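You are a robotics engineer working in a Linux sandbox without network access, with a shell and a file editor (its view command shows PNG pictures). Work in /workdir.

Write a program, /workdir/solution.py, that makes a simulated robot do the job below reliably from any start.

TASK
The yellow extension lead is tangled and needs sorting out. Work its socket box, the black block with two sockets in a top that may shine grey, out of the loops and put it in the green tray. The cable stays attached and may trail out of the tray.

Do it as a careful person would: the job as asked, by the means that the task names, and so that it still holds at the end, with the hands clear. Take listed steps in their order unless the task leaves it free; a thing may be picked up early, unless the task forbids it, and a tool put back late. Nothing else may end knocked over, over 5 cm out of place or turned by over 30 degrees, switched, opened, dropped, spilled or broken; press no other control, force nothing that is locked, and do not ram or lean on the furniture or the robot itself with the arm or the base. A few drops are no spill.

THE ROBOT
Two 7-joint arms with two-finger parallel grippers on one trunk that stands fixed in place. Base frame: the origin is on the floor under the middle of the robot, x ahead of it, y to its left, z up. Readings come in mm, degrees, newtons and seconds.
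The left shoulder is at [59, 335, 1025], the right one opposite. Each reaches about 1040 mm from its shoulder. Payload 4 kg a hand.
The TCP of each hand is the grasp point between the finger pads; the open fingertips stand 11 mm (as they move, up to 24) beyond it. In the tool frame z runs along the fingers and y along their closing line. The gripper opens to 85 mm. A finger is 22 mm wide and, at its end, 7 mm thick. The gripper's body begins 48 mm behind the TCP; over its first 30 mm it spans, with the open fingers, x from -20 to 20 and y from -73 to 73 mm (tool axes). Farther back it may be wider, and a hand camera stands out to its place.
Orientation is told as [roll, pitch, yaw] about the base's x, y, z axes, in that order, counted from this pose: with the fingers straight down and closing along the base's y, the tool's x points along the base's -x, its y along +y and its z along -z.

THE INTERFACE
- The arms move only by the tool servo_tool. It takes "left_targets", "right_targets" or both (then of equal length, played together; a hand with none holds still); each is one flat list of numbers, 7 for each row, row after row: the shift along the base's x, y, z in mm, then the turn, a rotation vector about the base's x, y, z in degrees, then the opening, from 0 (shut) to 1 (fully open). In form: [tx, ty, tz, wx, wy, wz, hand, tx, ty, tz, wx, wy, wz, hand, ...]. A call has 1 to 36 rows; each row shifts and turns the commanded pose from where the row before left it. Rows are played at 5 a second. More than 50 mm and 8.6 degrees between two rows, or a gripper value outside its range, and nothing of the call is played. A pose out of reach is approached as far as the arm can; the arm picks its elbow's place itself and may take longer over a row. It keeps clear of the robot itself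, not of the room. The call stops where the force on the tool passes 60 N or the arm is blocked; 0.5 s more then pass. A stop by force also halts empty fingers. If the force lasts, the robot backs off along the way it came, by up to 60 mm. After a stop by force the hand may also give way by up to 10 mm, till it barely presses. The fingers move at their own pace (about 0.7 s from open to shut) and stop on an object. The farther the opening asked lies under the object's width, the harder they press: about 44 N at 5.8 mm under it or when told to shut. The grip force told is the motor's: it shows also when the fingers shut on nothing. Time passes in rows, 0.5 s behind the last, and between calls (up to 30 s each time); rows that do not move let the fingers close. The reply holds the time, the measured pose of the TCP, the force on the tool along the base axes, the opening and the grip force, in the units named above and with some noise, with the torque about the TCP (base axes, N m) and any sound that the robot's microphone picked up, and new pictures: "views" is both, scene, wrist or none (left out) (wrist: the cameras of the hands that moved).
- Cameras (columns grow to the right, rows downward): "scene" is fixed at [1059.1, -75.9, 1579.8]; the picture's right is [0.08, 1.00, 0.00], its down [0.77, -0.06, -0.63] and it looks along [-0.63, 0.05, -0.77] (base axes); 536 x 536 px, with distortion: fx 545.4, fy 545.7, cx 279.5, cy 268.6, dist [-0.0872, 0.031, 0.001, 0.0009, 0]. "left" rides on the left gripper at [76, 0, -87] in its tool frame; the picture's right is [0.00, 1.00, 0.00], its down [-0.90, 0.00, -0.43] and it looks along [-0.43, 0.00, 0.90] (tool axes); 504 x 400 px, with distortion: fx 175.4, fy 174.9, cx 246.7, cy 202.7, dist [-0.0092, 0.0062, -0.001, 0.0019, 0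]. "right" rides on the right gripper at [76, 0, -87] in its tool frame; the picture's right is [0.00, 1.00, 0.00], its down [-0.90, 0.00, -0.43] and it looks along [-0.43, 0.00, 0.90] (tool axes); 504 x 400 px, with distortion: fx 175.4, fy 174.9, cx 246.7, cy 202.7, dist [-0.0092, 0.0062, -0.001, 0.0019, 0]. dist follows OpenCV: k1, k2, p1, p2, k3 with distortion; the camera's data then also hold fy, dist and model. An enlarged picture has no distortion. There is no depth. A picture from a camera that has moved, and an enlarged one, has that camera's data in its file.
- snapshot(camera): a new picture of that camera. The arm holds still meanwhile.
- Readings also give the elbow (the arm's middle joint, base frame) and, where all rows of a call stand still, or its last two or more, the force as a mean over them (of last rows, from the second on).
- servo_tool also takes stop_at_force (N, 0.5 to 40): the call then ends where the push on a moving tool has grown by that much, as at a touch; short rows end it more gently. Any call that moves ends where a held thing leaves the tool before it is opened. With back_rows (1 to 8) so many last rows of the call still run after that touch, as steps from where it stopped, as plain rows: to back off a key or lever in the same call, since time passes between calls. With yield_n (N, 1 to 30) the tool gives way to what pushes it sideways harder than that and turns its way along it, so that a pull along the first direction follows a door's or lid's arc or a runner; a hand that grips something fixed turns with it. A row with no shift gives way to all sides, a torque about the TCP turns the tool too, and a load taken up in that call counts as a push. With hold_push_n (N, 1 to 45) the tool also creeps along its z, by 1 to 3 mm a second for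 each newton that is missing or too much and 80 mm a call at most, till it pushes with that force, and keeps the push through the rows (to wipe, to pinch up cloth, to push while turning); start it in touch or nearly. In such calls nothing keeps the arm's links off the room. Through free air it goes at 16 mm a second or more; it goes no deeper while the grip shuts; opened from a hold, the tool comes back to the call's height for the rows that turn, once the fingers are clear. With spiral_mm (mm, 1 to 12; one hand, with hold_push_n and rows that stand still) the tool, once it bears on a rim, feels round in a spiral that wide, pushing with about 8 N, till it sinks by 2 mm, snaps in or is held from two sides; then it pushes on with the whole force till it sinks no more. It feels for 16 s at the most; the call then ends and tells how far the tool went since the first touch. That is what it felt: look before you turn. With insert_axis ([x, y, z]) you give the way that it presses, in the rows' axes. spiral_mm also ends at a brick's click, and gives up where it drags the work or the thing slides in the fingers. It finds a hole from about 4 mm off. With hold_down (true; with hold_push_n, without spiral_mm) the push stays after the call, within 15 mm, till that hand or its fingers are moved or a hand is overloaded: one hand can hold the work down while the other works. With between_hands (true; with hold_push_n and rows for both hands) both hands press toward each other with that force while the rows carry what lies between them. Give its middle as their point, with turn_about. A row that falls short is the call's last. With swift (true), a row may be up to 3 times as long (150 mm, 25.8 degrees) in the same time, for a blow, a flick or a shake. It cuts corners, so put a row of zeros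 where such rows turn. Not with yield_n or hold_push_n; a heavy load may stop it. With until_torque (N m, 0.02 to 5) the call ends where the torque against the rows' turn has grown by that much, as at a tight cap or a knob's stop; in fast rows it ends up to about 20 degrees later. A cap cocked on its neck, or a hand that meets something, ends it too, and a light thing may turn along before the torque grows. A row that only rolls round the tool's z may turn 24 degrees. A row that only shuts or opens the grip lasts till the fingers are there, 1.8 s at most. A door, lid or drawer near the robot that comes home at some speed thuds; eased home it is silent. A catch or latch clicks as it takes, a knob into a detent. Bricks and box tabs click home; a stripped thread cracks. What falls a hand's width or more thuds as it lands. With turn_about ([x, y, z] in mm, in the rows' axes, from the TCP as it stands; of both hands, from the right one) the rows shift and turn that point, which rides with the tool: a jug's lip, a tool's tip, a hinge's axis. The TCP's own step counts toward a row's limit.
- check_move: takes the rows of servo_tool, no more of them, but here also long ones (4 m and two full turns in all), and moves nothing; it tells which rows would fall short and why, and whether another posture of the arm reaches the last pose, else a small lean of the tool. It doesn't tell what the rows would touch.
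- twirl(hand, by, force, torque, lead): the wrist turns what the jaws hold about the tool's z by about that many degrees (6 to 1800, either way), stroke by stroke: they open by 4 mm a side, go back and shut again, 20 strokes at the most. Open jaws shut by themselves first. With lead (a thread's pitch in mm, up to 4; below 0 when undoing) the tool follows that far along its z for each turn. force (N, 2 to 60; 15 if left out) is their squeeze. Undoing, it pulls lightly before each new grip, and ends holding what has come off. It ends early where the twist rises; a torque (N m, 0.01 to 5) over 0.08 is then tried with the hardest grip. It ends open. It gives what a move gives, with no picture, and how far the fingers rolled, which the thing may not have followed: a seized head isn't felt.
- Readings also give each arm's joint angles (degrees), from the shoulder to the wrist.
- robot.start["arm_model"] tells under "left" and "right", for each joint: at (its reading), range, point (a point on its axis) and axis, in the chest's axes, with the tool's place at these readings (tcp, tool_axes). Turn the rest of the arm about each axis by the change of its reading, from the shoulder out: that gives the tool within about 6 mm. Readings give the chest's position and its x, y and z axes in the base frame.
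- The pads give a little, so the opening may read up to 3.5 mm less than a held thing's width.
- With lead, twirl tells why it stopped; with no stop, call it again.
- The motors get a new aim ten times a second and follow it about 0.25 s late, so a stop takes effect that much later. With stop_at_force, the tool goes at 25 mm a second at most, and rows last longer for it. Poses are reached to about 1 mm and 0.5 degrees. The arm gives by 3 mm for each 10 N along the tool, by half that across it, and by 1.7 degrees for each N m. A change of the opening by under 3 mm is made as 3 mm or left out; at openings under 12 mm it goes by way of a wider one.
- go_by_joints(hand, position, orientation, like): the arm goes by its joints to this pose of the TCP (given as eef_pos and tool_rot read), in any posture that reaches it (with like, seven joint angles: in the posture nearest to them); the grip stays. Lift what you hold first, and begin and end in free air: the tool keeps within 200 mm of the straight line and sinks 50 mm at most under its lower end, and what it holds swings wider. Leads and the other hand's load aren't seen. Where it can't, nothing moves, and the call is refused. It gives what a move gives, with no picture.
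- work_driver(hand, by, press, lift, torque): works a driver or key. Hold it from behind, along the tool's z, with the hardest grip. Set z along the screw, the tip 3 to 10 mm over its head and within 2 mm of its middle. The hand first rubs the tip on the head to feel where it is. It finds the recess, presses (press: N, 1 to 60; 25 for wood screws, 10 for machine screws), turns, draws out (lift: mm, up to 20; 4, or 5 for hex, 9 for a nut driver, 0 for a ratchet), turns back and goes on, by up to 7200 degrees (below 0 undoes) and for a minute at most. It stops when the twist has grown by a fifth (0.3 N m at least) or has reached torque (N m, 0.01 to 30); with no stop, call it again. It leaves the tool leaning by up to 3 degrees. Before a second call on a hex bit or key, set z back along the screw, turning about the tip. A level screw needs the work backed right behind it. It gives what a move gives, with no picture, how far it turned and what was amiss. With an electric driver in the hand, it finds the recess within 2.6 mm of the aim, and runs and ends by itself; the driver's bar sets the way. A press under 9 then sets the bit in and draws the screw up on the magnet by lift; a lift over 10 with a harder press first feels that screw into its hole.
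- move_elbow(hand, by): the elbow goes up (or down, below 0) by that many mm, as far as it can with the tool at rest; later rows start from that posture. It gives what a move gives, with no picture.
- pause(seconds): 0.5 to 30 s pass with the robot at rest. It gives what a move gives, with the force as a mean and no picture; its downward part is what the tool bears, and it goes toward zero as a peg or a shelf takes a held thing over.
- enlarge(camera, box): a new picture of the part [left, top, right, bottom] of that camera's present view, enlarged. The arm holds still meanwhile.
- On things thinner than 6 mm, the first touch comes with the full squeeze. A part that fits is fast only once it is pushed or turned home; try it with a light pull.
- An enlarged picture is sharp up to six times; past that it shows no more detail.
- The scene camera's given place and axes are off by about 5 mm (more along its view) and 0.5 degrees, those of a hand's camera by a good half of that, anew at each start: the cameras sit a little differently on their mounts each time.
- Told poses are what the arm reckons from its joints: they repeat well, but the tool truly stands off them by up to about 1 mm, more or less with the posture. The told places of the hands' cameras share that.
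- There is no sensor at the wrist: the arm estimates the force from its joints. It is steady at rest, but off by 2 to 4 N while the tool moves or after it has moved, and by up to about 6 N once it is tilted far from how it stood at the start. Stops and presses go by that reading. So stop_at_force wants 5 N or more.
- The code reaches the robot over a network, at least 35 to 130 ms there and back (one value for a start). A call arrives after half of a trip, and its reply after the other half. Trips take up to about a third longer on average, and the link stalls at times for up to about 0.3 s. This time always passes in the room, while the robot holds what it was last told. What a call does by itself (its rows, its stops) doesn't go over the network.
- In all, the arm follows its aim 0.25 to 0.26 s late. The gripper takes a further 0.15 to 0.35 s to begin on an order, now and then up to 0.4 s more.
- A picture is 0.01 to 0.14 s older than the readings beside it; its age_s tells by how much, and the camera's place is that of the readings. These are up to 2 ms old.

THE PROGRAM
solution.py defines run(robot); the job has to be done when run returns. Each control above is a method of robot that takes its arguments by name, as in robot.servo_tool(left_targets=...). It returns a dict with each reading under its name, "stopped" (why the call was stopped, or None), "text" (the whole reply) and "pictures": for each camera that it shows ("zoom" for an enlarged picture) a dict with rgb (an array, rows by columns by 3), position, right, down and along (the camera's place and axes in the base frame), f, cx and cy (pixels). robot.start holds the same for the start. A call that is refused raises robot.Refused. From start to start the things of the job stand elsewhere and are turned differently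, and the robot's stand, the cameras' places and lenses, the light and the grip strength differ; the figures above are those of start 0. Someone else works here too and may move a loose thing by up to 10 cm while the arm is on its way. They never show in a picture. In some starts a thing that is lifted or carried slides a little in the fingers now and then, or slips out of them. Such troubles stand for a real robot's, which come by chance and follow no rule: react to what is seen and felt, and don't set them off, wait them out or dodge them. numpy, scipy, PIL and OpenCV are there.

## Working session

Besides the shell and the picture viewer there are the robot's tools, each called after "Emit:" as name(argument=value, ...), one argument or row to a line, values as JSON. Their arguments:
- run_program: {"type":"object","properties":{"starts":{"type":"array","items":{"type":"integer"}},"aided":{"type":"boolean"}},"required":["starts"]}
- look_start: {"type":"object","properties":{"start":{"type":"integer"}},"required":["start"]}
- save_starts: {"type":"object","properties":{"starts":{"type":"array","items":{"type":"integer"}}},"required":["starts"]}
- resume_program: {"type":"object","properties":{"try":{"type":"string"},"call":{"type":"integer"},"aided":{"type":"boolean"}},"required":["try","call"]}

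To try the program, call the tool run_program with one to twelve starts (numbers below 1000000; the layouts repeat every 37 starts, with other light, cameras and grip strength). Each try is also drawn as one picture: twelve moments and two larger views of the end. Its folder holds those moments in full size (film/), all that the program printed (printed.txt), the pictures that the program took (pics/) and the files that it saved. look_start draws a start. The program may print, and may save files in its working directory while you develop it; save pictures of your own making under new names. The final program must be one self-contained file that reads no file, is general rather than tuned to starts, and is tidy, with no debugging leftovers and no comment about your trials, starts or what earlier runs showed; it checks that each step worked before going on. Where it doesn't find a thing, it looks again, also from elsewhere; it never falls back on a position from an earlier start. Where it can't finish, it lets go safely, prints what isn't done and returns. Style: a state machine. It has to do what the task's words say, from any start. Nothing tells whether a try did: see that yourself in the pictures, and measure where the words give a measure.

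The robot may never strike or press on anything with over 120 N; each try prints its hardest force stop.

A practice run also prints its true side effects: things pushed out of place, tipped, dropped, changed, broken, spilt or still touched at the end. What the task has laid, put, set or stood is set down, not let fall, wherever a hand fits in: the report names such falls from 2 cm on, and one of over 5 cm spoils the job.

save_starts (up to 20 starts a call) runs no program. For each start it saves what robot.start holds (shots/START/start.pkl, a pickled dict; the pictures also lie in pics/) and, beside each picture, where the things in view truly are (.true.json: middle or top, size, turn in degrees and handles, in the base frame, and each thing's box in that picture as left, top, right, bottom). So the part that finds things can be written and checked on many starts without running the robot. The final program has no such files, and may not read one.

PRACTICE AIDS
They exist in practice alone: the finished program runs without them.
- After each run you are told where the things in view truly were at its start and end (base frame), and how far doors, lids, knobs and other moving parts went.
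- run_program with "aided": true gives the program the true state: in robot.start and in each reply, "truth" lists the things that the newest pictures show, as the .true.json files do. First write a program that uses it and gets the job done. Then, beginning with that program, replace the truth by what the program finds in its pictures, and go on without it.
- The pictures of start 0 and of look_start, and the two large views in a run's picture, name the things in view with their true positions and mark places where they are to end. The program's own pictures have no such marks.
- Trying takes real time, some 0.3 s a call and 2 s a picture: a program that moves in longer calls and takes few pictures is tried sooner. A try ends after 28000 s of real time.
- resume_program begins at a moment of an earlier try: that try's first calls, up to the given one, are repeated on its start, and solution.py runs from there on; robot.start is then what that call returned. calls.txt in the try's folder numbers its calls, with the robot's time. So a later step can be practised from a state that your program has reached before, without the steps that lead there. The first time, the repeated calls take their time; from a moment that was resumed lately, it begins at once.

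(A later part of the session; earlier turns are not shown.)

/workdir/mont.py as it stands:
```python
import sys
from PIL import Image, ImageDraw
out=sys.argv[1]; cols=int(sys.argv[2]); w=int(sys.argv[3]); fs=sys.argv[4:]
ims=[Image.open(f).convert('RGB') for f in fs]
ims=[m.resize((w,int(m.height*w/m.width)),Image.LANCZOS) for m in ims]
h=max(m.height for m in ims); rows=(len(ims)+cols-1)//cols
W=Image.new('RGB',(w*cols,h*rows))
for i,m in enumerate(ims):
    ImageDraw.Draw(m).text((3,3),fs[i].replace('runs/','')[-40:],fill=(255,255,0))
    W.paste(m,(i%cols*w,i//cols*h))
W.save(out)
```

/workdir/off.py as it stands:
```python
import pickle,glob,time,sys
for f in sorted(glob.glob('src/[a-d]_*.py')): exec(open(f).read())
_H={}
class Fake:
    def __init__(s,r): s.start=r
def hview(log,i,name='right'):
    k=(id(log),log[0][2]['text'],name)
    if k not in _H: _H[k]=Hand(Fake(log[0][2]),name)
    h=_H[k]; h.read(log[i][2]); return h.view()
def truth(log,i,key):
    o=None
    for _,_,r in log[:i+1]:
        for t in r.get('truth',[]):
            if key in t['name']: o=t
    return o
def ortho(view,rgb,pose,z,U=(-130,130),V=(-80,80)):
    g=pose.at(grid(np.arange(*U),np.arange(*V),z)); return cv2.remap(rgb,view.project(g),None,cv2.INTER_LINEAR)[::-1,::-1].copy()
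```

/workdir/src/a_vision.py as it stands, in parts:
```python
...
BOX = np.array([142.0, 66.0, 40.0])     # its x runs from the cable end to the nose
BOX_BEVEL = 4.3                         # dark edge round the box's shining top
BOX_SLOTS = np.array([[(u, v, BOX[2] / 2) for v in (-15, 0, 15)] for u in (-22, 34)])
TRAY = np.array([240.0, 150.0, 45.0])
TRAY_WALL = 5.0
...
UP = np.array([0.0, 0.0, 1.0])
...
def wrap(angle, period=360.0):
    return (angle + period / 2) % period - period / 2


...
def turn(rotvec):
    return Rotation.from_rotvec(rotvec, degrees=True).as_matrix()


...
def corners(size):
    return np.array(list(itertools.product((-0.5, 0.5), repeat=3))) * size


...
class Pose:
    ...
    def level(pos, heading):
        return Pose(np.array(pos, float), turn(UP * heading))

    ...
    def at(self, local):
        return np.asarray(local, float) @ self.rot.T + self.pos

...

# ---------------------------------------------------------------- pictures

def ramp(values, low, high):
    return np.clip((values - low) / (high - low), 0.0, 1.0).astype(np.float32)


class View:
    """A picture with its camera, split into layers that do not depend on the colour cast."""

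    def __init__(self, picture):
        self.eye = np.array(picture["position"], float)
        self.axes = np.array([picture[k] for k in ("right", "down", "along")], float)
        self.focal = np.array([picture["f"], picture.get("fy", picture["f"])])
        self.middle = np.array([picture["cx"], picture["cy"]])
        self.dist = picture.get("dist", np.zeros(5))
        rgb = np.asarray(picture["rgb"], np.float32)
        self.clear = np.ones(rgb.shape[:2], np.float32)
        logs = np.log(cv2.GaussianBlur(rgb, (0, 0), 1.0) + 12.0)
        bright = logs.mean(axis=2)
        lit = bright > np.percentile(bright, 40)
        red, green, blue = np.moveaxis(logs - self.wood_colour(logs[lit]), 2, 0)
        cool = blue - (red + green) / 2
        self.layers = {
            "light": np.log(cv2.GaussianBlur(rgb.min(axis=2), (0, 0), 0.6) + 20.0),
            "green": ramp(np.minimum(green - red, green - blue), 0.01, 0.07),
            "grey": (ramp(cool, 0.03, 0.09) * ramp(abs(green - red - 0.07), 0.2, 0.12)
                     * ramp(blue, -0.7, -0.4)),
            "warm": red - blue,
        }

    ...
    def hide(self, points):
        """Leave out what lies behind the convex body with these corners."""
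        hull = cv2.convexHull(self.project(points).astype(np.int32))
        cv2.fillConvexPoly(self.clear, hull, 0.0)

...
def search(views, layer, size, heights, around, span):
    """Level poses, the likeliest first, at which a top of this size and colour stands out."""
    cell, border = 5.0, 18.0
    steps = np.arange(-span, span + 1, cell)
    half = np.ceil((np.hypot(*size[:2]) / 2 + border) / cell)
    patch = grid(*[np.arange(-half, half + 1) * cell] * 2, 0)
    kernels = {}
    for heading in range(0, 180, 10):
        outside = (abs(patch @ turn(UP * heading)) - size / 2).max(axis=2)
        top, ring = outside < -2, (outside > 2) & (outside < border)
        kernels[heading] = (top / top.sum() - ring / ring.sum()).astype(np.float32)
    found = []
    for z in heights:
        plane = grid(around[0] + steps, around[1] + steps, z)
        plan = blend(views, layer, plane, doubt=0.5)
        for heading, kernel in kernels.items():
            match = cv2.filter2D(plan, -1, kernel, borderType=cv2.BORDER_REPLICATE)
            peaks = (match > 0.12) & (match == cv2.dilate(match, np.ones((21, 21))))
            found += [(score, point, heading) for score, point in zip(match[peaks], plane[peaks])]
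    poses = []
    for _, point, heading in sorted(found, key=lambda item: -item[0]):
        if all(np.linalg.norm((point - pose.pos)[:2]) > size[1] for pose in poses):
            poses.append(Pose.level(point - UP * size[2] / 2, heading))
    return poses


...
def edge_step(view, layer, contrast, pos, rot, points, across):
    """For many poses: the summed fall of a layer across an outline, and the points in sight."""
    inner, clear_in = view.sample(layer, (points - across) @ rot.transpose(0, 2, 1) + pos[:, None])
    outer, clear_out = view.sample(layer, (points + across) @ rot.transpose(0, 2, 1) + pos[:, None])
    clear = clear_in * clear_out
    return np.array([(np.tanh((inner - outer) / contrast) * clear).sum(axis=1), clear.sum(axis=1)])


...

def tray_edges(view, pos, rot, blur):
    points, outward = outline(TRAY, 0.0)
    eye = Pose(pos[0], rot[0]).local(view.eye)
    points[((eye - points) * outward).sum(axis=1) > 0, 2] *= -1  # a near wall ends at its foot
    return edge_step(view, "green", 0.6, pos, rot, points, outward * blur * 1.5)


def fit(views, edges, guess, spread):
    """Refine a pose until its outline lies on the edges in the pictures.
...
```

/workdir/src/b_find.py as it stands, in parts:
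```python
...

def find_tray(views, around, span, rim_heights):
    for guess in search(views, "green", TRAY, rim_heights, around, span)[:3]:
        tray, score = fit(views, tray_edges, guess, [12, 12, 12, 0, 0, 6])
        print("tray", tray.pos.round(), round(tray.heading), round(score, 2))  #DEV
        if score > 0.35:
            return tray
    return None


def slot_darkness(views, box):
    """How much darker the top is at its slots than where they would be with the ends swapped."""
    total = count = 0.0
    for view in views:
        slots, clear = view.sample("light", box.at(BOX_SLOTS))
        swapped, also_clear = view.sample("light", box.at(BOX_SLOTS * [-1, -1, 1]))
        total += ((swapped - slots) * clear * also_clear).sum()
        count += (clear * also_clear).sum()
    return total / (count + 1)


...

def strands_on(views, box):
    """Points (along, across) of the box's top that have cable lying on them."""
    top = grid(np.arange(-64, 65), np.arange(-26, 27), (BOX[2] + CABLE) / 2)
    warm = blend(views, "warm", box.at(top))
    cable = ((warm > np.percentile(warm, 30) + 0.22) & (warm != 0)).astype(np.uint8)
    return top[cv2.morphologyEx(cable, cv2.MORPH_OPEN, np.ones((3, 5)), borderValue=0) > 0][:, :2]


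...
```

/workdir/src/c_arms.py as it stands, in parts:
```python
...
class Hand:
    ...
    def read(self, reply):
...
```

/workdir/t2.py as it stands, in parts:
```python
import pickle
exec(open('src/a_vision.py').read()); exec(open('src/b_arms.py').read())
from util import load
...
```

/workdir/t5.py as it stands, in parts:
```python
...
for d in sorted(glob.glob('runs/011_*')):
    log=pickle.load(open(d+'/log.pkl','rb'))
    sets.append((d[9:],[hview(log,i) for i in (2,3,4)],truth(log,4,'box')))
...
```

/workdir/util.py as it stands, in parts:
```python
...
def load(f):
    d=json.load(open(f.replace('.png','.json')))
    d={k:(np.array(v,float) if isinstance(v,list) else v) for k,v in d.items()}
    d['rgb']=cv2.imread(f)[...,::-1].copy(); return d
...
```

```bash
cd /workdir; sed -n 1,75p runs/012_start2/printed.txt | cut -c1-200; echo ======; sed -n 18,85p runs/012_start19/printed.txt | cut -c1-200
```

```text
        T  box [733.0, -224.0, 754.0] 23 178
        T tray [561.0, 144.0, 742.0] 78 0
SURVEY
tray [568. 146. 726.] 78 0.49
INSPECT
   #1 t=7.8 l [316, 641, 1025] [0, 0, -130] [2, -1, -1] 85.3 [-36, 14, 20, 94, -5, 72, 6] 
   #2 t=13.3 r [601, -210, 863] [0, 25, -171] [1, 0, 0] 85.3 [10, 32, -6, 108, 17, 16, -20] 
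   #3 t=14.5 r [696, -295, 852] [0, 25, -171] [4, -1, 0] 85.3 [-7, 42, -14, 91, 16, 24, -6] 
   #4 t=15.7 r [738, -182, 854] [0, 25, -171] [2, 0, 0] 85.3 [8, 47, -10, 78, 18, 32, -18] 
box [ 733. -225.  754.] 23 2 0.77 0.63
strands 634 (array([-64., -26.]), array([-37.,  26.]))
UNLOOP
pinch -77.52889702889706 -53.0 21.0 70.62586023134236
   #5 t=19.5 r [682, -303, 850] [0, 0, -86] [2, 1, -1] 51.3 [-12, 57, -36, 60, 31, 72, 74] 
   #6 t=20.4 r [683, -304, 816] [0, 0, -87] [1, 0, -2] 51.3 [-13, 60, -37, 61, 34, 68, 72] 
   #7 t=22.6 r [683, -304, 774] [0, 0, -86] [2, 1, -1] 51.3 [-12, 63, -35, 63, 35, 64, 71] 
   #8 t=24.1 r [682, -304, 774] [0, 0, -86] [0, 0, -1] 9.2 [-12, 63, -35, 63, 35, 64, 71] 
        T  box [735.0, -223.0, 754.0] 25 178
   #9 t=30.5 r [856, -230, 769] [18, -4, -68] [1, 0, 1] 8.9 [-1, 76, -35, 32, 38, 59, 94] 
        T  box [734.0, -224.0, 754.0] 24 178
   #10 t=32.0 r [856, -230, 768] [18, -4, -68] [1, 0, 2] 33.5 [0, 77, -35, 31, 38, 60, 95] 
   #11 t=33.7 r [832, -240, 761] [14, -4, -67] [2, 1, -1] 85.3 [-2, 76, -37, 33, 40, 63, 94] 
        T  box [720.0, -229.0, 754.0] 23 174
   #12 t=36.0 r [810, -249, 856] [12, -3, -67] [1, 1, 0] 85.3 [-3, 68, -38, 33, 37, 73, 96] 
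INSPECT
   #13 t=39.8 r [578, -210, 874] [0, 25, -171] [1, -1, 0] 85.3 [10, 28, -6, 112, 19, 16, -22] 
   #14 t=41.0 r [674, -295, 865] [0, 25, -170] [2, 0, 0] 85.3 [-8, 39, -16, 95, 17, 24, -6] 
   #15 t=42.4 r [716, -181, 864] [0, 25, -171] [3, -2, 0] 85.3 [8, 44, -10, 83, 19, 30, -19] 
box [ 719. -230.  756.] 23 5 0.83 0.55
strands 0 0
GRASP
   #16 t=44.6 r [712, -234, 815] [1, 40, -156] [2, -1, -1] 85.3 [-8, 47, -16, 102, 27, -7, -3] 
recheck [1.5 0.8 1.1] 0.88
   #17 t=47.5 r [713, -232, 760] [1, 41, -156] [1, -2, 1] 85.3 [-5, 54, -11, 102, 25, -15, -2] 
   #18 t=49.5 r [713, -232, 760] [1, 41, -156] [0, -2, 0] 66.4 [-5, 54, -11, 102, 25, -15, -2] 
        T  box [720.0, -230.0, 754.0] 23 174
   #19 t=51.5 r [714, -232, 830] [0, 35, -157] [2, -1, -2] 66.4 [-10, 47, -22, 96, 26, 7, -2] 
        T  box [721.0, -231.0, 824.0] 23 179
CARRY
   #20 t=57.2 r [577, 34, 804] [0, 35, -87] [2, 1, -3] 66.4 [-9, 71, -63, 81, 38, 40, 48] 
        T  box [577.0, 39.0, 798.0] 93 179
AIM
held [578.  43. 814.] 93 20 0.72
tray [600. 225. 711.] 168 0.49
CARRY
   #21 t=62.1 r [491, 214, 777] [1, 55, -177] [5, 1, 3] 65.9 [64, 66, -13, 79, -90, -60, 46] 
        T  box [500.0, 214.0, 773.0] 2 164
        T tray [495.0, 245.0, 742.0] 66 0
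AIM
held [502. 215. 779.] 1 15 0.75
tray [560. 371. 667.] -24 0.81
CARRY
   #22 t=66.2 r [664, 32, 763] [2, 42, -86] [-14, 11, 30] 66.4 [-8, 80, -60, 62, 26, 44, 69] 
        T  box [664.0, 40.0, 766.0] 91 162
        T tray [633.0, 58.0, 742.0] 139 0
AIM
held [665.  38. 781.] 92 1 0.71
SET_DOWN
   #23 t=68.1 r [690, 74, 761] [4, 40, -86] [0, 0, 1] 67.2 [0, 82, -58, 53, 25, 46, 68] stopped in row 6 (right hand): the force on the tool passed its limit at 65 N (the readings are from after the
        T  box [690.0, 83.0, 767.0] 92 162
        T tray [664.0, 89.0, 742.0] 144 0
   #24 t=69.2 r [692, 74, 761] [4, 40, -86] [-1, 0, 0] 67.2 [0, 82, -59, 52, 25, 46, 68] stopped in row 3 (right hand): the force on the tool changed by as much as was asked; the commanded pose now l
        T  box [692.0, 82.0, 767.0] 92 161
        T tray [666.0, 86.0, 742.0] 145 0
held [691.  78. 778.] 92 6 0.8
   #25 t=71.6 r [683, 145, 761] [5, 35, -87] [1, 1, 0] 65.9 [11, 80, -53, 46, 26, 46, 60] stopped in row 6 (right hand): the arm was blocked; the commanded pose is now the measured one
        T  box [683.0, 153.0, 767.0] 91 161
        T tray [658.0, 156.0, 742.0] 144 0
CARRY
   #26 t=73.8 r [679, 31, 758] [2, 35, -88] [1, 8, 37] 65.9 [-2, 77, -54, 58, 25, 46, 65] 
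        T  box [679.0, 40.0, 765.0] 92 162
        T tray [659.0, 51.0, 742.0] 142 0
AIM
held [680.  38. 775.] 92 5 0.68
SET_DOWN
======
        T  box [686.0, -273.0, 754.0] 25 178
   #9 t=34.0 r [806, -280, 769] [8, -2, -67] [-1, 1, 2] 6.4 [-3, 74, -31, 33, 31, 69, 100] 
        T  box [685.0, -273.0, 754.0] 24 178
   #10 t=35.4 r [806, -279, 768] [8, -2, -67] [1, 2, 1] 34.5 [-3, 74, -31, 33, 31, 69, 100] 
   #11 t=36.8 r [782, -291, 761] [2, -1, -67] [2, 2, -1] 85.1 [-3, 77, -30, 27, 30, 78, 102] 
        T  box [671.0, -278.0, 754.0] 24 175
   #12 t=39.2 r [760, -300, 856] [0, 0, -67] [0, 1, -1] 85.1 [-4, 69, -31, 28, 28, 87, 103] 
INSPECT
   #13 t=43.0 r [531, -250, 875] [0, 25, -175] [0, 0, 0] 85.1 [12, 23, 2, 122, 6, 10, -12] 
   #14 t=45.1 r [619, -340, 865] [0, 25, -174] [0, 0, -1] 85.1 [-10, 32, -10, 106, 6, 17, 3] 
   #15 t=46.4 r [670, -231, 864] [0, 25, -174] [-1, 0, 1] 85.1 [10, 38, -1, 95, 6, 23, -10] 
box [ 671. -278.  755.] 24 5 0.87 0.66
strands 0 0
GRASP
   #16 t=48.7 r [662, -281, 814] [0, 40, -156] [-2, 0, 2] 85.1 [-21, 46, -25, 111, 18, -10, 15] 
recheck [-0.1 -0.8  1.7] 0.9
   #17 t=51.7 r [663, -282, 759] [0, 40, -156] [1, -1, 2] 85.1 [-19, 53, -21, 111, 18, -17, 16] 
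   #18 t=54.0 r [664, -282, 759] [0, 40, -156] [0, 1, 2] 66.0 [-20, 53, -22, 111, 18, -17, 16] 
   #19 t=55.8 r [664, -282, 814] [0, 37, -156] [0, -2, 1] 29.9 [-19, 45, -23, 109, 16, -4, 14] stopped in row 6 (right hand): the held thing left the tool; the commanded pose is now the measured one
        T  box [659.0, -282.0, 754.0] 24 172
The socket box slipped out of the fingers.
   #20 t=58.1 r [664, -282, 814] [0, 37, -156] [0, -1, 1] 84.9 [-19, 45, -23, 109, 16, -4, 14] 
   #21 t=60.1 r [641, -292, 916] [0, 37, -156] [1, -1, -1] 84.9 [-29, 33, -35, 108, 15, 10, 14] 
INSPECT
   #22 t=61.6 r [518, -253, 879] [0, 25, -175] [1, 0, -1] 84.9 [13, 21, 2, 124, 9, 10, -14] 
   #23 t=62.9 r [607, -344, 868] [0, 25, -175] [0, -1, 0] 84.9 [-12, 31, -12, 108, 8, 17, 1] 
   #24 t=64.3 r [656, -234, 868] [0, 25, -174] [-1, -1, 0] 84.9 [9, 36, -2, 98, 8, 22, -12] 
box [ 659. -283.  755.] 24 7 0.88 0.69
strands 0 0
GRASP
   #25 t=66.8 r [652, -286, 813] [1, 42, -156] [0, 0, 0] 84.9 [-20, 45, -22, 115, 22, -16, 11] 
recheck [0.5 0.8 1.2] 0.9
   #26 t=69.7 r [652, -285, 759] [1, 42, -156] [1, 0, 2] 84.9 [-17, 52, -17, 115, 21, -23, 13] 
   #27 t=71.3 r [652, -286, 759] [1, 42, -156] [0, 0, 2] 66.0 [-18, 52, -18, 115, 21, -24, 13] 
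   #28 t=73.7 r [654, -285, 845] [0, 35, -156] [0, 0, -4] 66.0 [-22, 41, -27, 108, 21, 3, 9] 
        T  box [660.0, -281.0, 839.0] 24 179
CARRY
   #29 t=81.5 r [350, -90, 820] [0, 35, -82] [2, 1, -1] 66.0 [-29, 53, -62, 128, 40, 17, 44] 
        T  box [349.0, -83.0, 813.0] 98 175
AIM
held [349. -80. 832.] 100 20 0.72
tray [328.  16. 744.] 84 0.85
SET_DOWN
   #30 t=84.2 r [331, 38, 791] [0, 52, -83] [4, 0, 17] 66.0 [-12, 66, -50, 128, 42, -12, 45] 
        T  box [331.0, 44.0, 778.0] 97 179
        T tray [318.0, 76.0, 742.0] 84 0
   #31 t=85.2 r [331, 39, 791] [0, 52, -83] [0, 1, 3] 66.0 [-12, 66, -50, 128, 41, -12, 44] stopped in row 2 (right hand): the force on the tool changed by as much as was asked; the commanded pose now
        T  box [331.0, 44.0, 778.0] 97 180
        T tray [319.0, 75.0, 742.0] 84 0
held [331.  48. 794.] 98 20 0.85
   #32 t=86.6 r [331, 34, 815] [0, 71, -84] [2, 2, 9] 66.0 [-29, 90, -61, 127, 57, -6, 49] 
        T  box [330.0, 43.0, 803.0] 97 164
        T tray [318.0, 80.0, 742.0] 84 0
CARRY
   #33 t=88.8 r [346, -94, 808] [-2, 72, -85] [4, 2, 1] 66.0 [-58, 107, -75, 124, 52, 32, 64] 
        T  box [346.0, -85.0, 796.0] 97 163
        T tray [306.0, -37.0, 742.0] 96 0
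AIM
held [346. -79. 812.] 100 5 0.67
tray [264.  16. 702.] 96 0.62
CARRY
   #34 t=94.4 r [670, -17, 801] [0, 73, -110] [0, -1, 1] 66.0 [-32, 102, -80, 88, 48, 13, 57] stopped in row 24 (right hand): the force on the tool passed its limit at 87 N (the readings are from afte
        T  box [673.0, -9.0, 789.0] 70 163
        T tray [565.0, 30.0, 794.0] 104 54
AIM
held [677.  -8. 811.] 74 9 0.68
tray [482. 192. 719.] 127 0.38
CARRY
```

```bash
cd /workdir && sed -n 18,72p runs/012_start11/printed.txt | cut -c1-130
```

```text
        T  box [736.0, -223.0, 754.0] 25 178
   #9 t=30.0 r [857, -231, 769] [18, -4, -68] [0, 0, 5] 6.4 [-4, 80, -53, 32, 57, 63, 90] 
        T  box [736.0, -222.0, 754.0] 25 179
   #10 t=31.6 r [858, -231, 769] [17, -4, -68] [0, 0, 4] 34.8 [-3, 80, -53, 30, 57, 64, 91] 
   #11 t=33.2 r [833, -242, 762] [14, -4, -68] [0, 0, 2] 85.2 [-4, 79, -52, 33, 56, 67, 90] 
        T  box [728.0, -226.0, 754.0] 22 176
   #12 t=35.6 r [811, -250, 856] [12, -4, -67] [2, 0, 2] 85.2 [-5, 72, -56, 33, 55, 77, 91] 
INSPECT
   #13 t=39.3 r [579, -211, 876] [0, 25, -171] [0, 2, 0] 85.2 [-3, 30, -23, 111, 44, 20, -45] 
   #14 t=40.5 r [674, -295, 866] [0, 25, -171] [0, 1, 1] 85.2 [-18, 42, -31, 94, 40, 28, -25] 
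   #15 t=41.8 r [718, -183, 866] [0, 25, -171] [1, 0, 1] 85.2 [-2, 47, -28, 81, 41, 36, -34] 
box [ 729. -228.  755.] 21 4 0.79 0.67
strands 0 0
GRASP
   #16 t=44.4 r [720, -231, 813] [4, 48, -156] [-1, 0, 3] 85.2 [10, 48, 11, 108, 38, -30, -26] 
recheck [-1.6  0.6  1.9] 0.79
   #17 t=47.3 r [720, -231, 760] [4, 48, -155] [1, 1, 1] 85.2 [11, 56, 13, 107, 34, -36, -22] 
   #18 t=49.2 r [719, -230, 762] [3, 48, -156] [0, 1, 4] 67.6 [11, 55, 12, 107, 34, -36, -22] 
        T  box [729.0, -227.0, 754.0] 23 176
   #19 t=51.6 r [720, -231, 844] [0, 45, -158] [1, 1, -2] 67.2 [2, 44, 0, 104, 52, -18, -36] 
        T  box [729.0, -227.0, 835.0] 22 177
CARRY
   #20 t=59.7 r [450, 262, 820] [0, 45, -155] [-1, -1, -2] 67.2 [42, 66, -53, 86, 110, 65, -111] 
        T  box [459.0, 267.0, 811.0] 25 177
   #21 t=61.5 r [374, 322, 820] [0, 45, -170] [2, 0, -1] 67.2 [60, 72, -52, 64, 100, 81, -114] 
   !! right hand out of reach, approached as far as the arm can: row 6 (row 6: the arm would meet the other arm; short by 9.0 mm a
        T  box [384.0, 324.0, 811.0] 10 177
AIM
held [387. 324. 809.] 9 3 0.77
tray [465. 357. 743.] 172 0.84
SET_DOWN
   #22 t=63.9 r [478, 352, 809] [0, 42, -173] [0, 3, 2] 67.2 [60, 80, -52, 38, 96, 76, -94] 
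        T  box [487.0, 353.0, 800.0] 7 177
   #23 t=67.2 r [478, 352, 760] [1, 41, -173] [1, 3, 4] 66.4 [61, 84, -50, 35, 95, 74, -94] stopped in row 14 (right hand): the fo
        T  box [488.0, 353.0, 749.0] 6 176
        T tray [463.0, 356.0, 742.0] -7 0
held [492. 354. 759.] 5 15 0.84
   #24 t=68.7 r [478, 352, 759] [1, 42, -174] [0, 1, 2] 85.2 [61, 84, -50, 36, 96, 73, -96] 
        T  box [488.0, 359.0, 757.0] 7 166
        T tray [462.0, 356.0, 742.0] -7 0
   #25 t=70.6 r [450, 349, 859] [1, 42, -174] [2, 0, 1] 85.2 [61, 75, -52, 40, 93, 80, -94] 
        T  box [486.0, 364.0, 758.0] 9 156
INSPECT
   #26 t=73.2 r [380, 248, 879] [0, 25, -122] [1, 0, -1] 85.2 [29, 63, -72, 84, 81, 61, -54] 
   #27 t=74.4 r [506, 263, 868] [0, 25, -122] [-1, 0, 1] 85.2 [27, 70, -73, 63, 77, 63, -31] 
   #28 t=76.3 r [449, 370, 869] [0, 25, -122] [-1, 2, 1] 85.2 [45, 74, -70, 43, 77, 67, -30] 
box [487. 364. 760.] 9 21 0.91 0.54
strands 0 0
tray [464. 355. 743.] 172 0.89
GRASP
INSPECT
   #29 t=82.8 r [316, -642, 1026] [0, 0, 130] [1, 1, 2] 85.2 [-97, 54, -103, 92, 53, 99, -53] 
   #30 t=85.5 l [333, 427, 900] [0, 22, -170] [1, -2, 0] 85.2 [-18, 0, 8, 146, -21, 15, 35] 
   !! left hand out of reach, approached as far as the arm can: row 8 (row 8: joint 4 at its end (1 is at the shoulder); short by 
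   #31 t=88.4 l [422, 298, 869] [0, 25, -176] [0, -1, -1] 85.2 [27, 14, 21, 141, 21, 2, -33] 
```

```bash
cd /workdir && python mont.py pics/m.png 3 504 runs/012_start0/pics/020_right.png runs/012_start2/pics/020_right.png runs/012_start19/pics/029_right.png runs/012_start11/pics/021_right.png runs/012_start11/pics/023_right.png runs/012_start11/pics/026_right.png runs/012_start0/pics/022_right.png runs/012_start0/pics/025_right.png runs/012_start19/pics/022_right.png
```

```text
Traceback (most recent call last):
  File "/workdir/mont.py", line 4, in <module>
    ims=[Image.open(f).convert('RGB') for f in fs]
         ~~~~~~~~~~^^^
FileNotFoundError: [Errno 2] No such file or directory: 'runs/012_start0/pics/020_right.png'
```

View /workdir/pics/m.png

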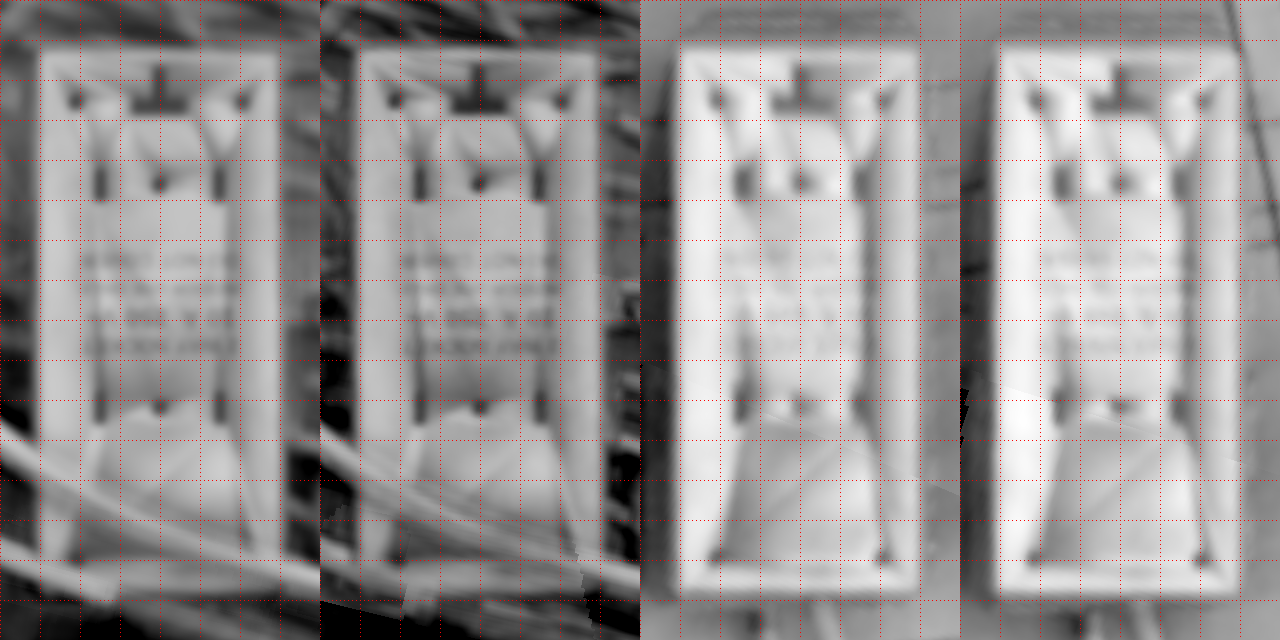

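```bash
cd /workdir && cat > lm.py <<'E'
# lm.py COLS run:idx[:cam] ...
import sys,pickle,cv2,numpy as np,glob
cols=int(sys.argv[1]); ims=[]; L={}
for a in sys.argv[2:]:
    p=a.split(':'); d='runs/'+p[0].replace('_','_start')
    if d not in L: L[d]=pickle.load(open(d+'/log.pkl','rb'))
    P=L[d][int(p[1])][2]['pictures']; im=cv2.resize(P[p[2] if len(p)>2 else list(P)[0]]['rgb'][...,::-1].copy(),(504,400))
    cv2.putText(im,a,(4,14),0,.5,(0,255,255),1); ims.append(im)
while len(ims)%cols: ims.append(ims[0]*0)
cv2.imwrite('pics/m.png',np.vstack([np.hstack(ims[i:i+cols]) for i in range(0,len(ims),cols)]))
E
rm pics/m.png; python lm.py 3 012_0:20 012_2:20 012_19:29 012_11:21 012_11:23 012_11:26 012_0:22 012_0:25 012_19:22
```

```text
(no output)
```

View /workdir/pics/m.png

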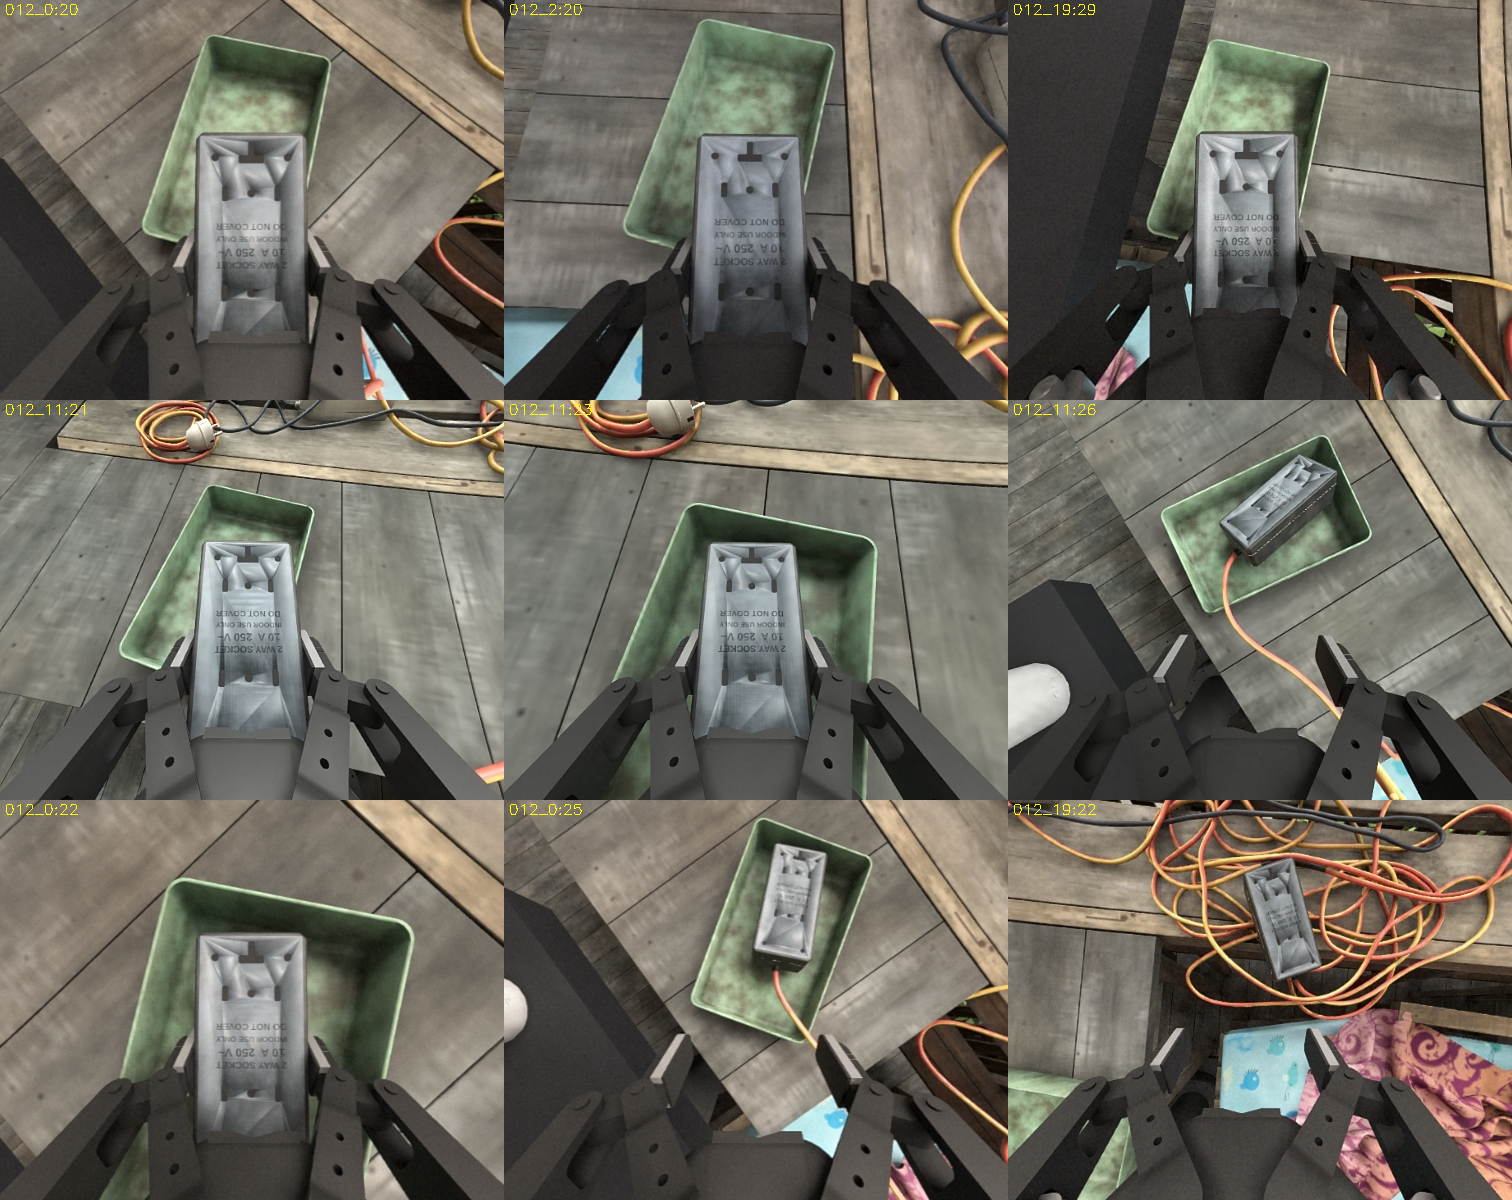

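```bash
cd /workdir && cat > lay.py <<'E'
exec(open('off.py').read())
cols=int(sys.argv[1]); ims=[]; L={}
for a in sys.argv[2:]:
    p=a.split(':'); d='runs/'+p[0].replace('_','_start')
    if d not in L: L[d]=pickle.load(open(d+'/log.pkl','rb'))
    P=L[d][int(p[1])][2]['pictures']; P=P[p[2] if len(p)>2 else list(P)[0]]; v=View(P)
    im=np.dstack([v.layers['grey'],v.layers['green'],ramp(v.layers['warm'],.1,.5)])*200+P['rgb'][...,::-1]*.2
    for m in (P['rgb'][...,::-1],im):
        m=cv2.resize(m.clip(0,255).astype('u1'),(378,300)); cv2.putText(m,a,(4,14),0,.5,(0,255,255),1); ims.append(m)
while len(ims)%cols: ims.append(ims[0]*0)
cv2.imwrite('pics/m.png',np.vstack([np.hstack(ims[i:i+cols]) for i in range(0,len(ims),cols)]))
E
python lay.py 4 012_2:0:scene 012_2:0:left 012_2:0:right 012_2:36 012_2:37 012_2:38
```

```text
(no output)
```

View /workdir/pics/m.png

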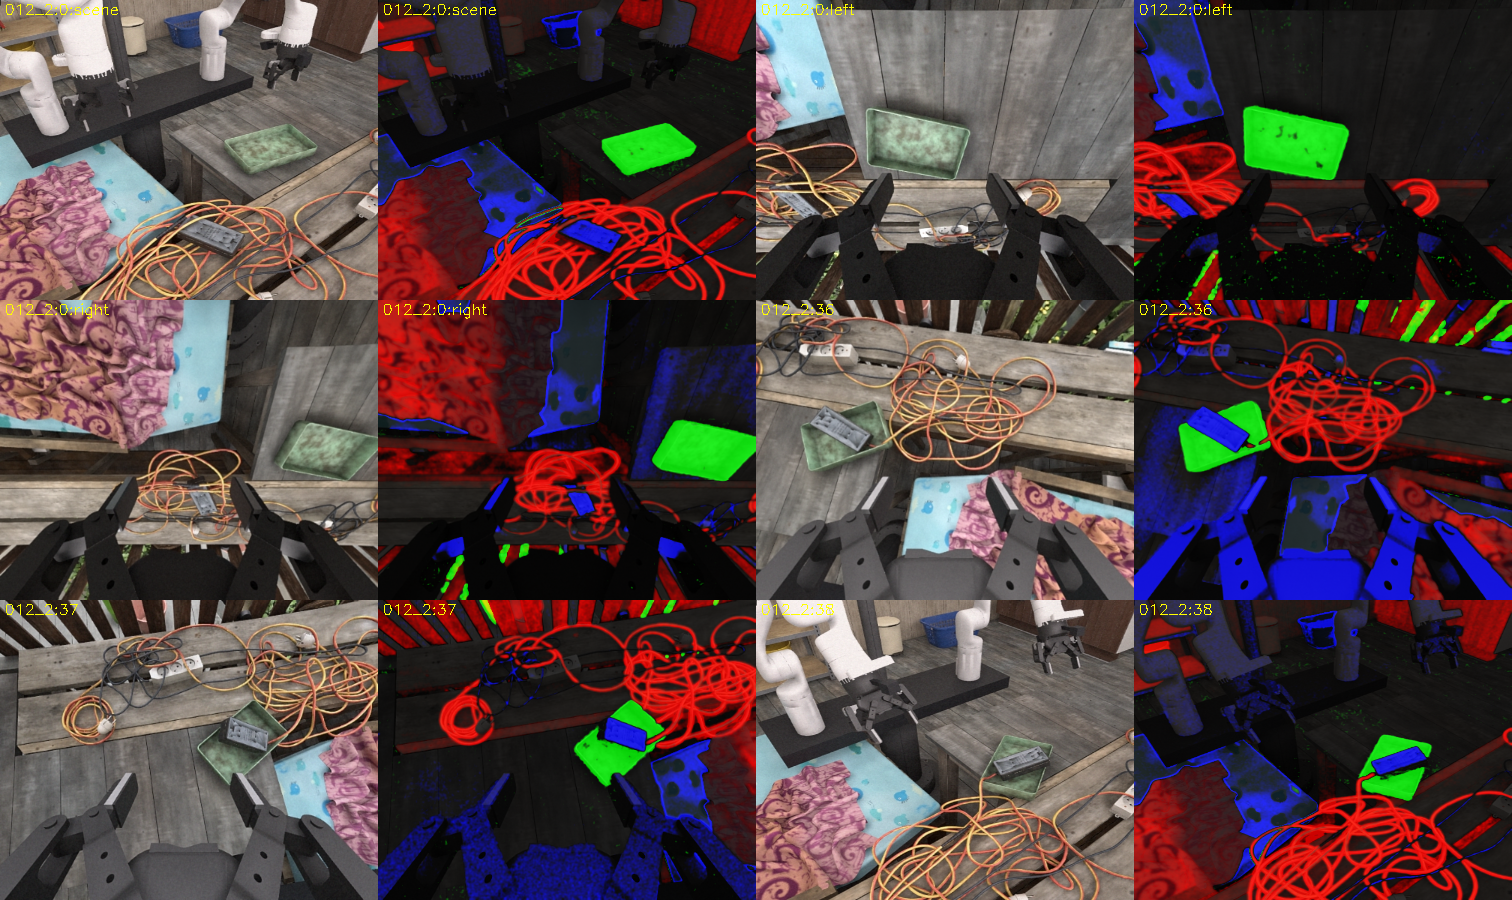

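```bash
cd /workdir && python - <<'E'
s=open('src/a_vision.py').read()
s=s.replace('''BOX_SLOTS = np.array([[(u, v, BOX[2] / 2) for v in (-15, 0, 15)] for u in (-22, 34)])
''','''BOX_MARKS = np.array(                   # dark slots and holes in the top: x, y, length, width
    [(x, y, 9.0, 3.2) for x in (-22, 34) for y in (-15, 15)]
    + [(-22, 0, 4.4, 4.4), (34, 0, 4.4, 4.4), (53.5, 0, 4.4, 14.0)]
    + [(x, y, 4.4, 4.4) for x in (-60, 54.5) for y in (-21, 21)])
''')
s=s.replace('''        self.layers = {
''','''        greenness = np.minimum(green - red, green - blue)
        self.layers = {
''')
s=s.replace('''            "green": ramp(np.minimum(green - red, green - blue), 0.01, 0.07),
            "grey": (ramp(cool, 0.03, 0.09)''','''            "green": ramp(greenness, 0.02, 0.14),
            "green patch": filled(greenness > 0.06),
            "grey": (ramp(cool, 0.03, 0.16)''')
s=s.replace('''class View:''','''def filled(mask):
    """The convex hulls of a mask's larger patches."""
    mask = cv2.morphologyEx(mask.astype(np.uint8), cv2.MORPH_OPEN, np.ones((3, 3)))
    mask = cv2.morphologyEx(mask, cv2.MORPH_CLOSE, np.ones((7, 7)))
    hulls = np.zeros(mask.shape, np.float32)
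    for patch in cv2.findContours(mask, cv2.RETR_EXTERNAL, cv2.CHAIN_APPROX_SIMPLE)[0]:
        if cv2.contourArea(patch) > 150:
            cv2.fillConvexPoly(hulls, cv2.convexHull(patch), 1.0)
    return hulls


class View:''')
s=s.replace('''        if all(np.linalg.norm((point - pose.pos)[:2]) > size[1] for pose in poses):
            poses.append(Pose.level(point - UP * size[2] / 2, heading))
    return poses
''','''        if all(np.linalg.norm((point - pose.pos)[:2]) > 60 or abs(wrap(heading - pose.heading, 180)) > 45
               for pose in poses):
            poses.append(Pose.level(point - UP * size[2] / 2, heading))
        if len(poses) == 6:
            break
    return poses
''')
s=s.replace('''def tray_edges(''','''def mark_edges(view, pos, rot, blur):
    ways = np.array([(1, 0, 0), (-1, 0, 0), (0, 1, 0), (0, -1, 0)])
    points = np.concatenate([(x, y, BOX[2] / 2) + ways * (length, width, 0) / 2
                             for x, y, length, width in BOX_MARKS])
    return edge_step(view, "light", 0.3, pos, rot, points, np.tile(ways, (len(BOX_MARKS), 1)) * -1.5)


def tray_edges(''')
open('src/a_vision.py','w').write(s)

s=open('src/b_find.py').read()
s=s.replace(s[s.index('def find_tray'):s.index('def slot_darkness')],'''def find_tray(views, guesses, height_doubt, least_score):
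    fits = [fit(views, tray_edges, guess, [12, 12, height_doubt, 0, 0, 6]) for guess in guesses]
    tray, score = max(fits, key=lambda each: each[1], default=(None, 0))
    print("tray", tray and (tray.pos.round(), round(tray.heading)), [round(f[1], 2) for f in fits])  #DEV
    return tray if score > least_score else None


''')
s=s.replace('''    total = count = 0.0
''','''    marks = np.c_[BOX_MARKS[:7, :2], np.full(7, BOX[2] / 2)][None]
    total = count = 0.0
''').replace('BOX_SLOTS','marks')
s=s.replace('''def strands_on''','''def find_held_box(view, guess):
    """The pose of a box that may have slid or swung between the pads, from the marks in its top."""
    along, up, pitch = np.reshape(np.meshgrid(np.arange(-30, 31, 1.5), np.arange(-32, 7, 1.5),
                                              np.arange(-24, 25, 2.0)), (3, -1))
    pos = guess.at(np.c_[along, 0 * along, up])
    rot = guess.rot @ turn(np.outer(pitch, [0, 1, 0]))
    best = mark_edges(view, pos, rot, 0)[0].argmax()
    box, score = fit([view], mark_edges, Pose(pos[best], rot[best]), [0.7, 1, 1.5, 0, 1.5, 0.7])
    print("held", box.pos.round(), round(box.heading), round(box.tilt), round(score, 2))  #DEV
    return box if score > 0.4 else None


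def strands_on''')
open('src/b_find.py','w').write(s)
E
cat > t8.py <<'E'
exec(open('off.py').read())
import builtins
for s in range(20):
    import json
    st=pickle.load(open(f'shots/{s}/start.pkl','rb')); L=[(0,0,st)]
    t={t['name']:t for c in['scene','left','right'] for t in json.load(open(f'shots/{s}/pics/000_{c}.true.json'))['things']}
    b=t['black socket box']; t=t['pale green tray']
    V=[View(st['pictures']['scene']),hview(L,0,'left'),hview(L,0)]
    t0=time.time(); print=lambda *a: builtins.print(a[-1],end=' ')
    p=find_tray(V,search(V,'green patch',TRAY,np.arange(640,900,25),(550,0),650)[:4],15,.3)
    c=search(V,'grey',BOX,p.pos[2]-22+np.array([40,60]),(550,0),650)
    print=builtins.print; print(s,(p.pos-t['centre']).round(),round(wrap(p.heading-t['yaw'],180)),round(time.time()-t0,1),[int(np.linalg.norm((q.pos-b['centre'])[:2])) for q in c])
E
cat > t9.py <<'E'
exec(open('off.py').read())
for d in sys.argv[1:]:
    log=pickle.load(open(d+'/log.pkl','rb')); print(d)
    for i,(n,kw,r) in enumerate(log):
        for h in('left','right'):
            if h in r.get('pictures',{}) and n!='snapshot':
                v=hview(log,i,h)
                if abs(r[h+'_finger_gap']-66)<3 and i<36:
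                    b=truth(log,i,'box'); t=truth(log,i,'tray'); print(i,'T',b['centre'],wrap(b['yaw']+180),180-b['tilt'],end=' ')
                    g=Pose.level(b['centre'],b['yaw']+180)@Pose.level([7,0,11],0)
                    q=find_held_box(v,g) or g; v.hide(q.at(corners(BOX+4)))
                    print('      T',t['centre'],t['yaw']%180,end=' ')
                    find_tray([v],search([v],'green patch',TRAY,[766],t['centre'],300)[:4],2,.5)
E
python t8.py; python t9.py runs/012_*
```

```text
[0.63, 0.34, 0.23, 0.21] 0 [-1.  1. -2.] 0 1.5 [12, 611, 598, 22, 597, 32]
[0.59, 0.24, 0.26, 0.33] 1 [-1.  2.  0.] -1 1.5 [9, 14, 829, 17, 606, 851]
[0.54, 0.16, 0.19, 0.14] 2 [  6.  -1. -15.] 0 1.5 [27, 35, 217, 42, 247, 228]
[0.55, 0.27, 0.24, 0.57] 3 [-4.  8. -2.] 0 1.6 [600, 26, 939, 598, 611, 921]
[0.62, 0.28, 0.23, 0.19] 4 [-4. -1. -2.] 0 1.7 [6, 759, 284, 1005, 517, 11]
[0.68, 0.27, 0.26, 0.09] 5 [0. 1. 2.] 0 1.6 [13, 626, 14, 625, 22, 620]
[0.61, 0.27, 0.18, 0.61] 6 [-2. -2.  4.] 1 1.5 [4, 854, 644, 550, 8, 23]
[0.59, 0.24, 0.33, 0.23] 7 [-4. -7. 15.] 2 1.6 [586, 4, 598, 625, 294, 15]
[0.57, 0.22, 0.27, 0.2] 8 [-1.  1. 10.] 0 1.5 [17, 471, 211, 243, 298, 15]
[0.65, 0.14, 0.29, 0.25] 9 [ 1.  4. -3.] 1 1.5 [13, 622, 15, 548, 22, 700]
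[0.55, 0.55, 0.29, 0.22] 10 [-3. -2.  4.] 0 1.5 [16, 19, 24, 419, 810, 570]
[0.74, 0.29, 0.24, 0.3] 11 [-2. -2. -4.] 0 1.6 [320, 6, 209, 247, 655, 291]
[0.59, 0.2, 0.23, 0.24] 12 [-4. -2. -0.] -1 2.1 [5, 651, 686, 603, 22, 593]
[0.71, 0.14, 0.38, 0.71] 13 [-2. -7.  9.] 0 2.1 [571, 580, 629, 6, 519, 845]
[0.6, 0.33, 0.27, 0.22] 14 [-4.  3.  2.] 0 1.8 [7, 495, 576, 545, 589, 607]
[0.63, 0.62, 0.14, 0.25] 15 [ 2. -1.  4.] 0 1.7 [561, 27, 621, 494, 555, 636]
[0.4, 0.25, 0.4, 0.12] 16 [-10.  -3.   4.] 1 1.6 [7, 646, 275, 653, 4, 859]
[0.48, 0.23, 0.26, 0.24] 17 [-0.  1.  4.] 0 1.7 [12, 15, 31, 706, 512, 820]
[0.37, 0.4, 0.23, 0.23] 18 [-1.  1. 15.] 1 1.6 [538, 23, 526, 500, 337, 543]
[0.57, 0.25, 0.32, 0.08] 19 [-3.  3. -2.] 1 1.5 [15, 11, 32, 595, 608, 775]
runs/012_start0
20 T [354.0, 112.0, 812.0] 46.0 6 held [355. 112. 812.] 46 6 0.69
      T [424.0, 194.0, 742.0] 32.0 tray (array([425., 195., 741.]), 33) [0.8, 0.36, 0.53, 0.1]
22 T [444.0, 207.0, 747.0] 46.0 3 held [444. 206. 747.] 46 0 0.75
      T [424.0, 191.0, 742.0] 33.0 tray (array([426., 194., 738.]), 32) [0.42, 0.41, 0.65, 0.74]
runs/012_start11
20 T [459.0, 267.0, 811.0] 25.0 3 held [459. 266. 813.] 24 1 0.7
      T [464.0, 358.0, 742.0] 172.0 tray (array([465., 358., 740.]), -8) [0.8, 0.79, 0.08, 0.5]
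21 T [384.0, 324.0, 811.0] 10.0 3 held [384. 324. 813.] 9 2 0.68
      T [464.0, 358.0, 742.0] 172.0 tray (array([465., 357., 740.]), 172) [0.82, 0.1, 0.43, 0.32]
23 T [488.0, 353.0, 749.0] 6.0 4 held [488. 352. 752.] 6 6 0.73
      T [463.0, 356.0, 742.0] 173.0 tray (array([464., 354., 740.]), 174) [0.57, 0.38, 0.78, 0.35]
runs/012_start19
29 T [349.0, -83.0, 813.0] 98.0 5 held [349. -82. 814.] 98 8 0.75
      T [329.0, 19.0, 742.0] 84.0 tray (array([327.,  17., 741.]), 85) [0.81, 0.4, 0.12, 0.51]
31 T [331.0, 44.0, 778.0] 97.0 0 held [330.  45. 778.] 97 0 0.73
      T [319.0, 75.0, 742.0] 84.0 tray (array([318.,  76., 741.]), 85) [0.77, 0.39, 0.43, 0.39]
33 T [346.0, -85.0, 796.0] 97.0 17 held [346. -86. 798.] 97 16 0.73
      T [306.0, -37.0, 742.0] 96.0 tray (array([302., -30., 740.]), 97) [0.06, 0.0, 0.63, 0.07]
34 T [673.0, -9.0, 789.0] 70.0 17 held [674.  -7. 787.] 70 19 0.72
      T [565.0, 30.0, 794.0] 104.0 tray (array([493., 146., 745.]), 127) [0.45, 0.45, 0.01, 0.13]
35 T [516.0, 91.0, 774.0] 109.0 24 held [515.  91. 774.] 109 25 0.74
      T [411.0, 51.0, 798.0] 127.0 tray (array([316., 117., 744.]), 145) [0.3, 0.13, 0.08, 0.05]
runs/012_start2
20 T [577.0, 39.0, 798.0] 93.0 1 held [578.  40. 797.] 93 2 0.78
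      T [561.0, 144.0, 742.0] 78.0 tray (array([562., 144., 741.]), 78) [0.81, 0.39, 0.41, 0.6]
21 T [500.0, 214.0, 773.0] 2.0 16 held [499. 214. 773.] 2 16 0.69
      T [495.0, 245.0, 742.0] 66.0 tray (array([495., 245., 741.]), 66) [0.79, 0.69, 0.37, 0.25]
22 T [664.0, 40.0, 766.0] 91.0 18 held [664.  41. 767.] 91 20 0.79
      T [633.0, 58.0, 742.0] 139.0 tray (array([631.,  61., 740.]), 139) [0.76, 0.69, 0.08, 0.7]
24 T [692.0, 82.0, 767.0] 92.0 19 held [691.  82. 768.] 92 18 0.78
      T [666.0, 86.0, 742.0] 145.0 tray (array([667.,  89., 740.]), 146) [0.69, 0.17, 0.13, 0.65]
26 T [679.0, 40.0, 765.0] 92.0 18 held [679.  40. 766.] 92 18 0.78
      T [659.0, 51.0, 742.0] 142.0 tray (array([660.,  52., 740.]), 142) [0.77, 0.66, 0.11, 0.67]
```

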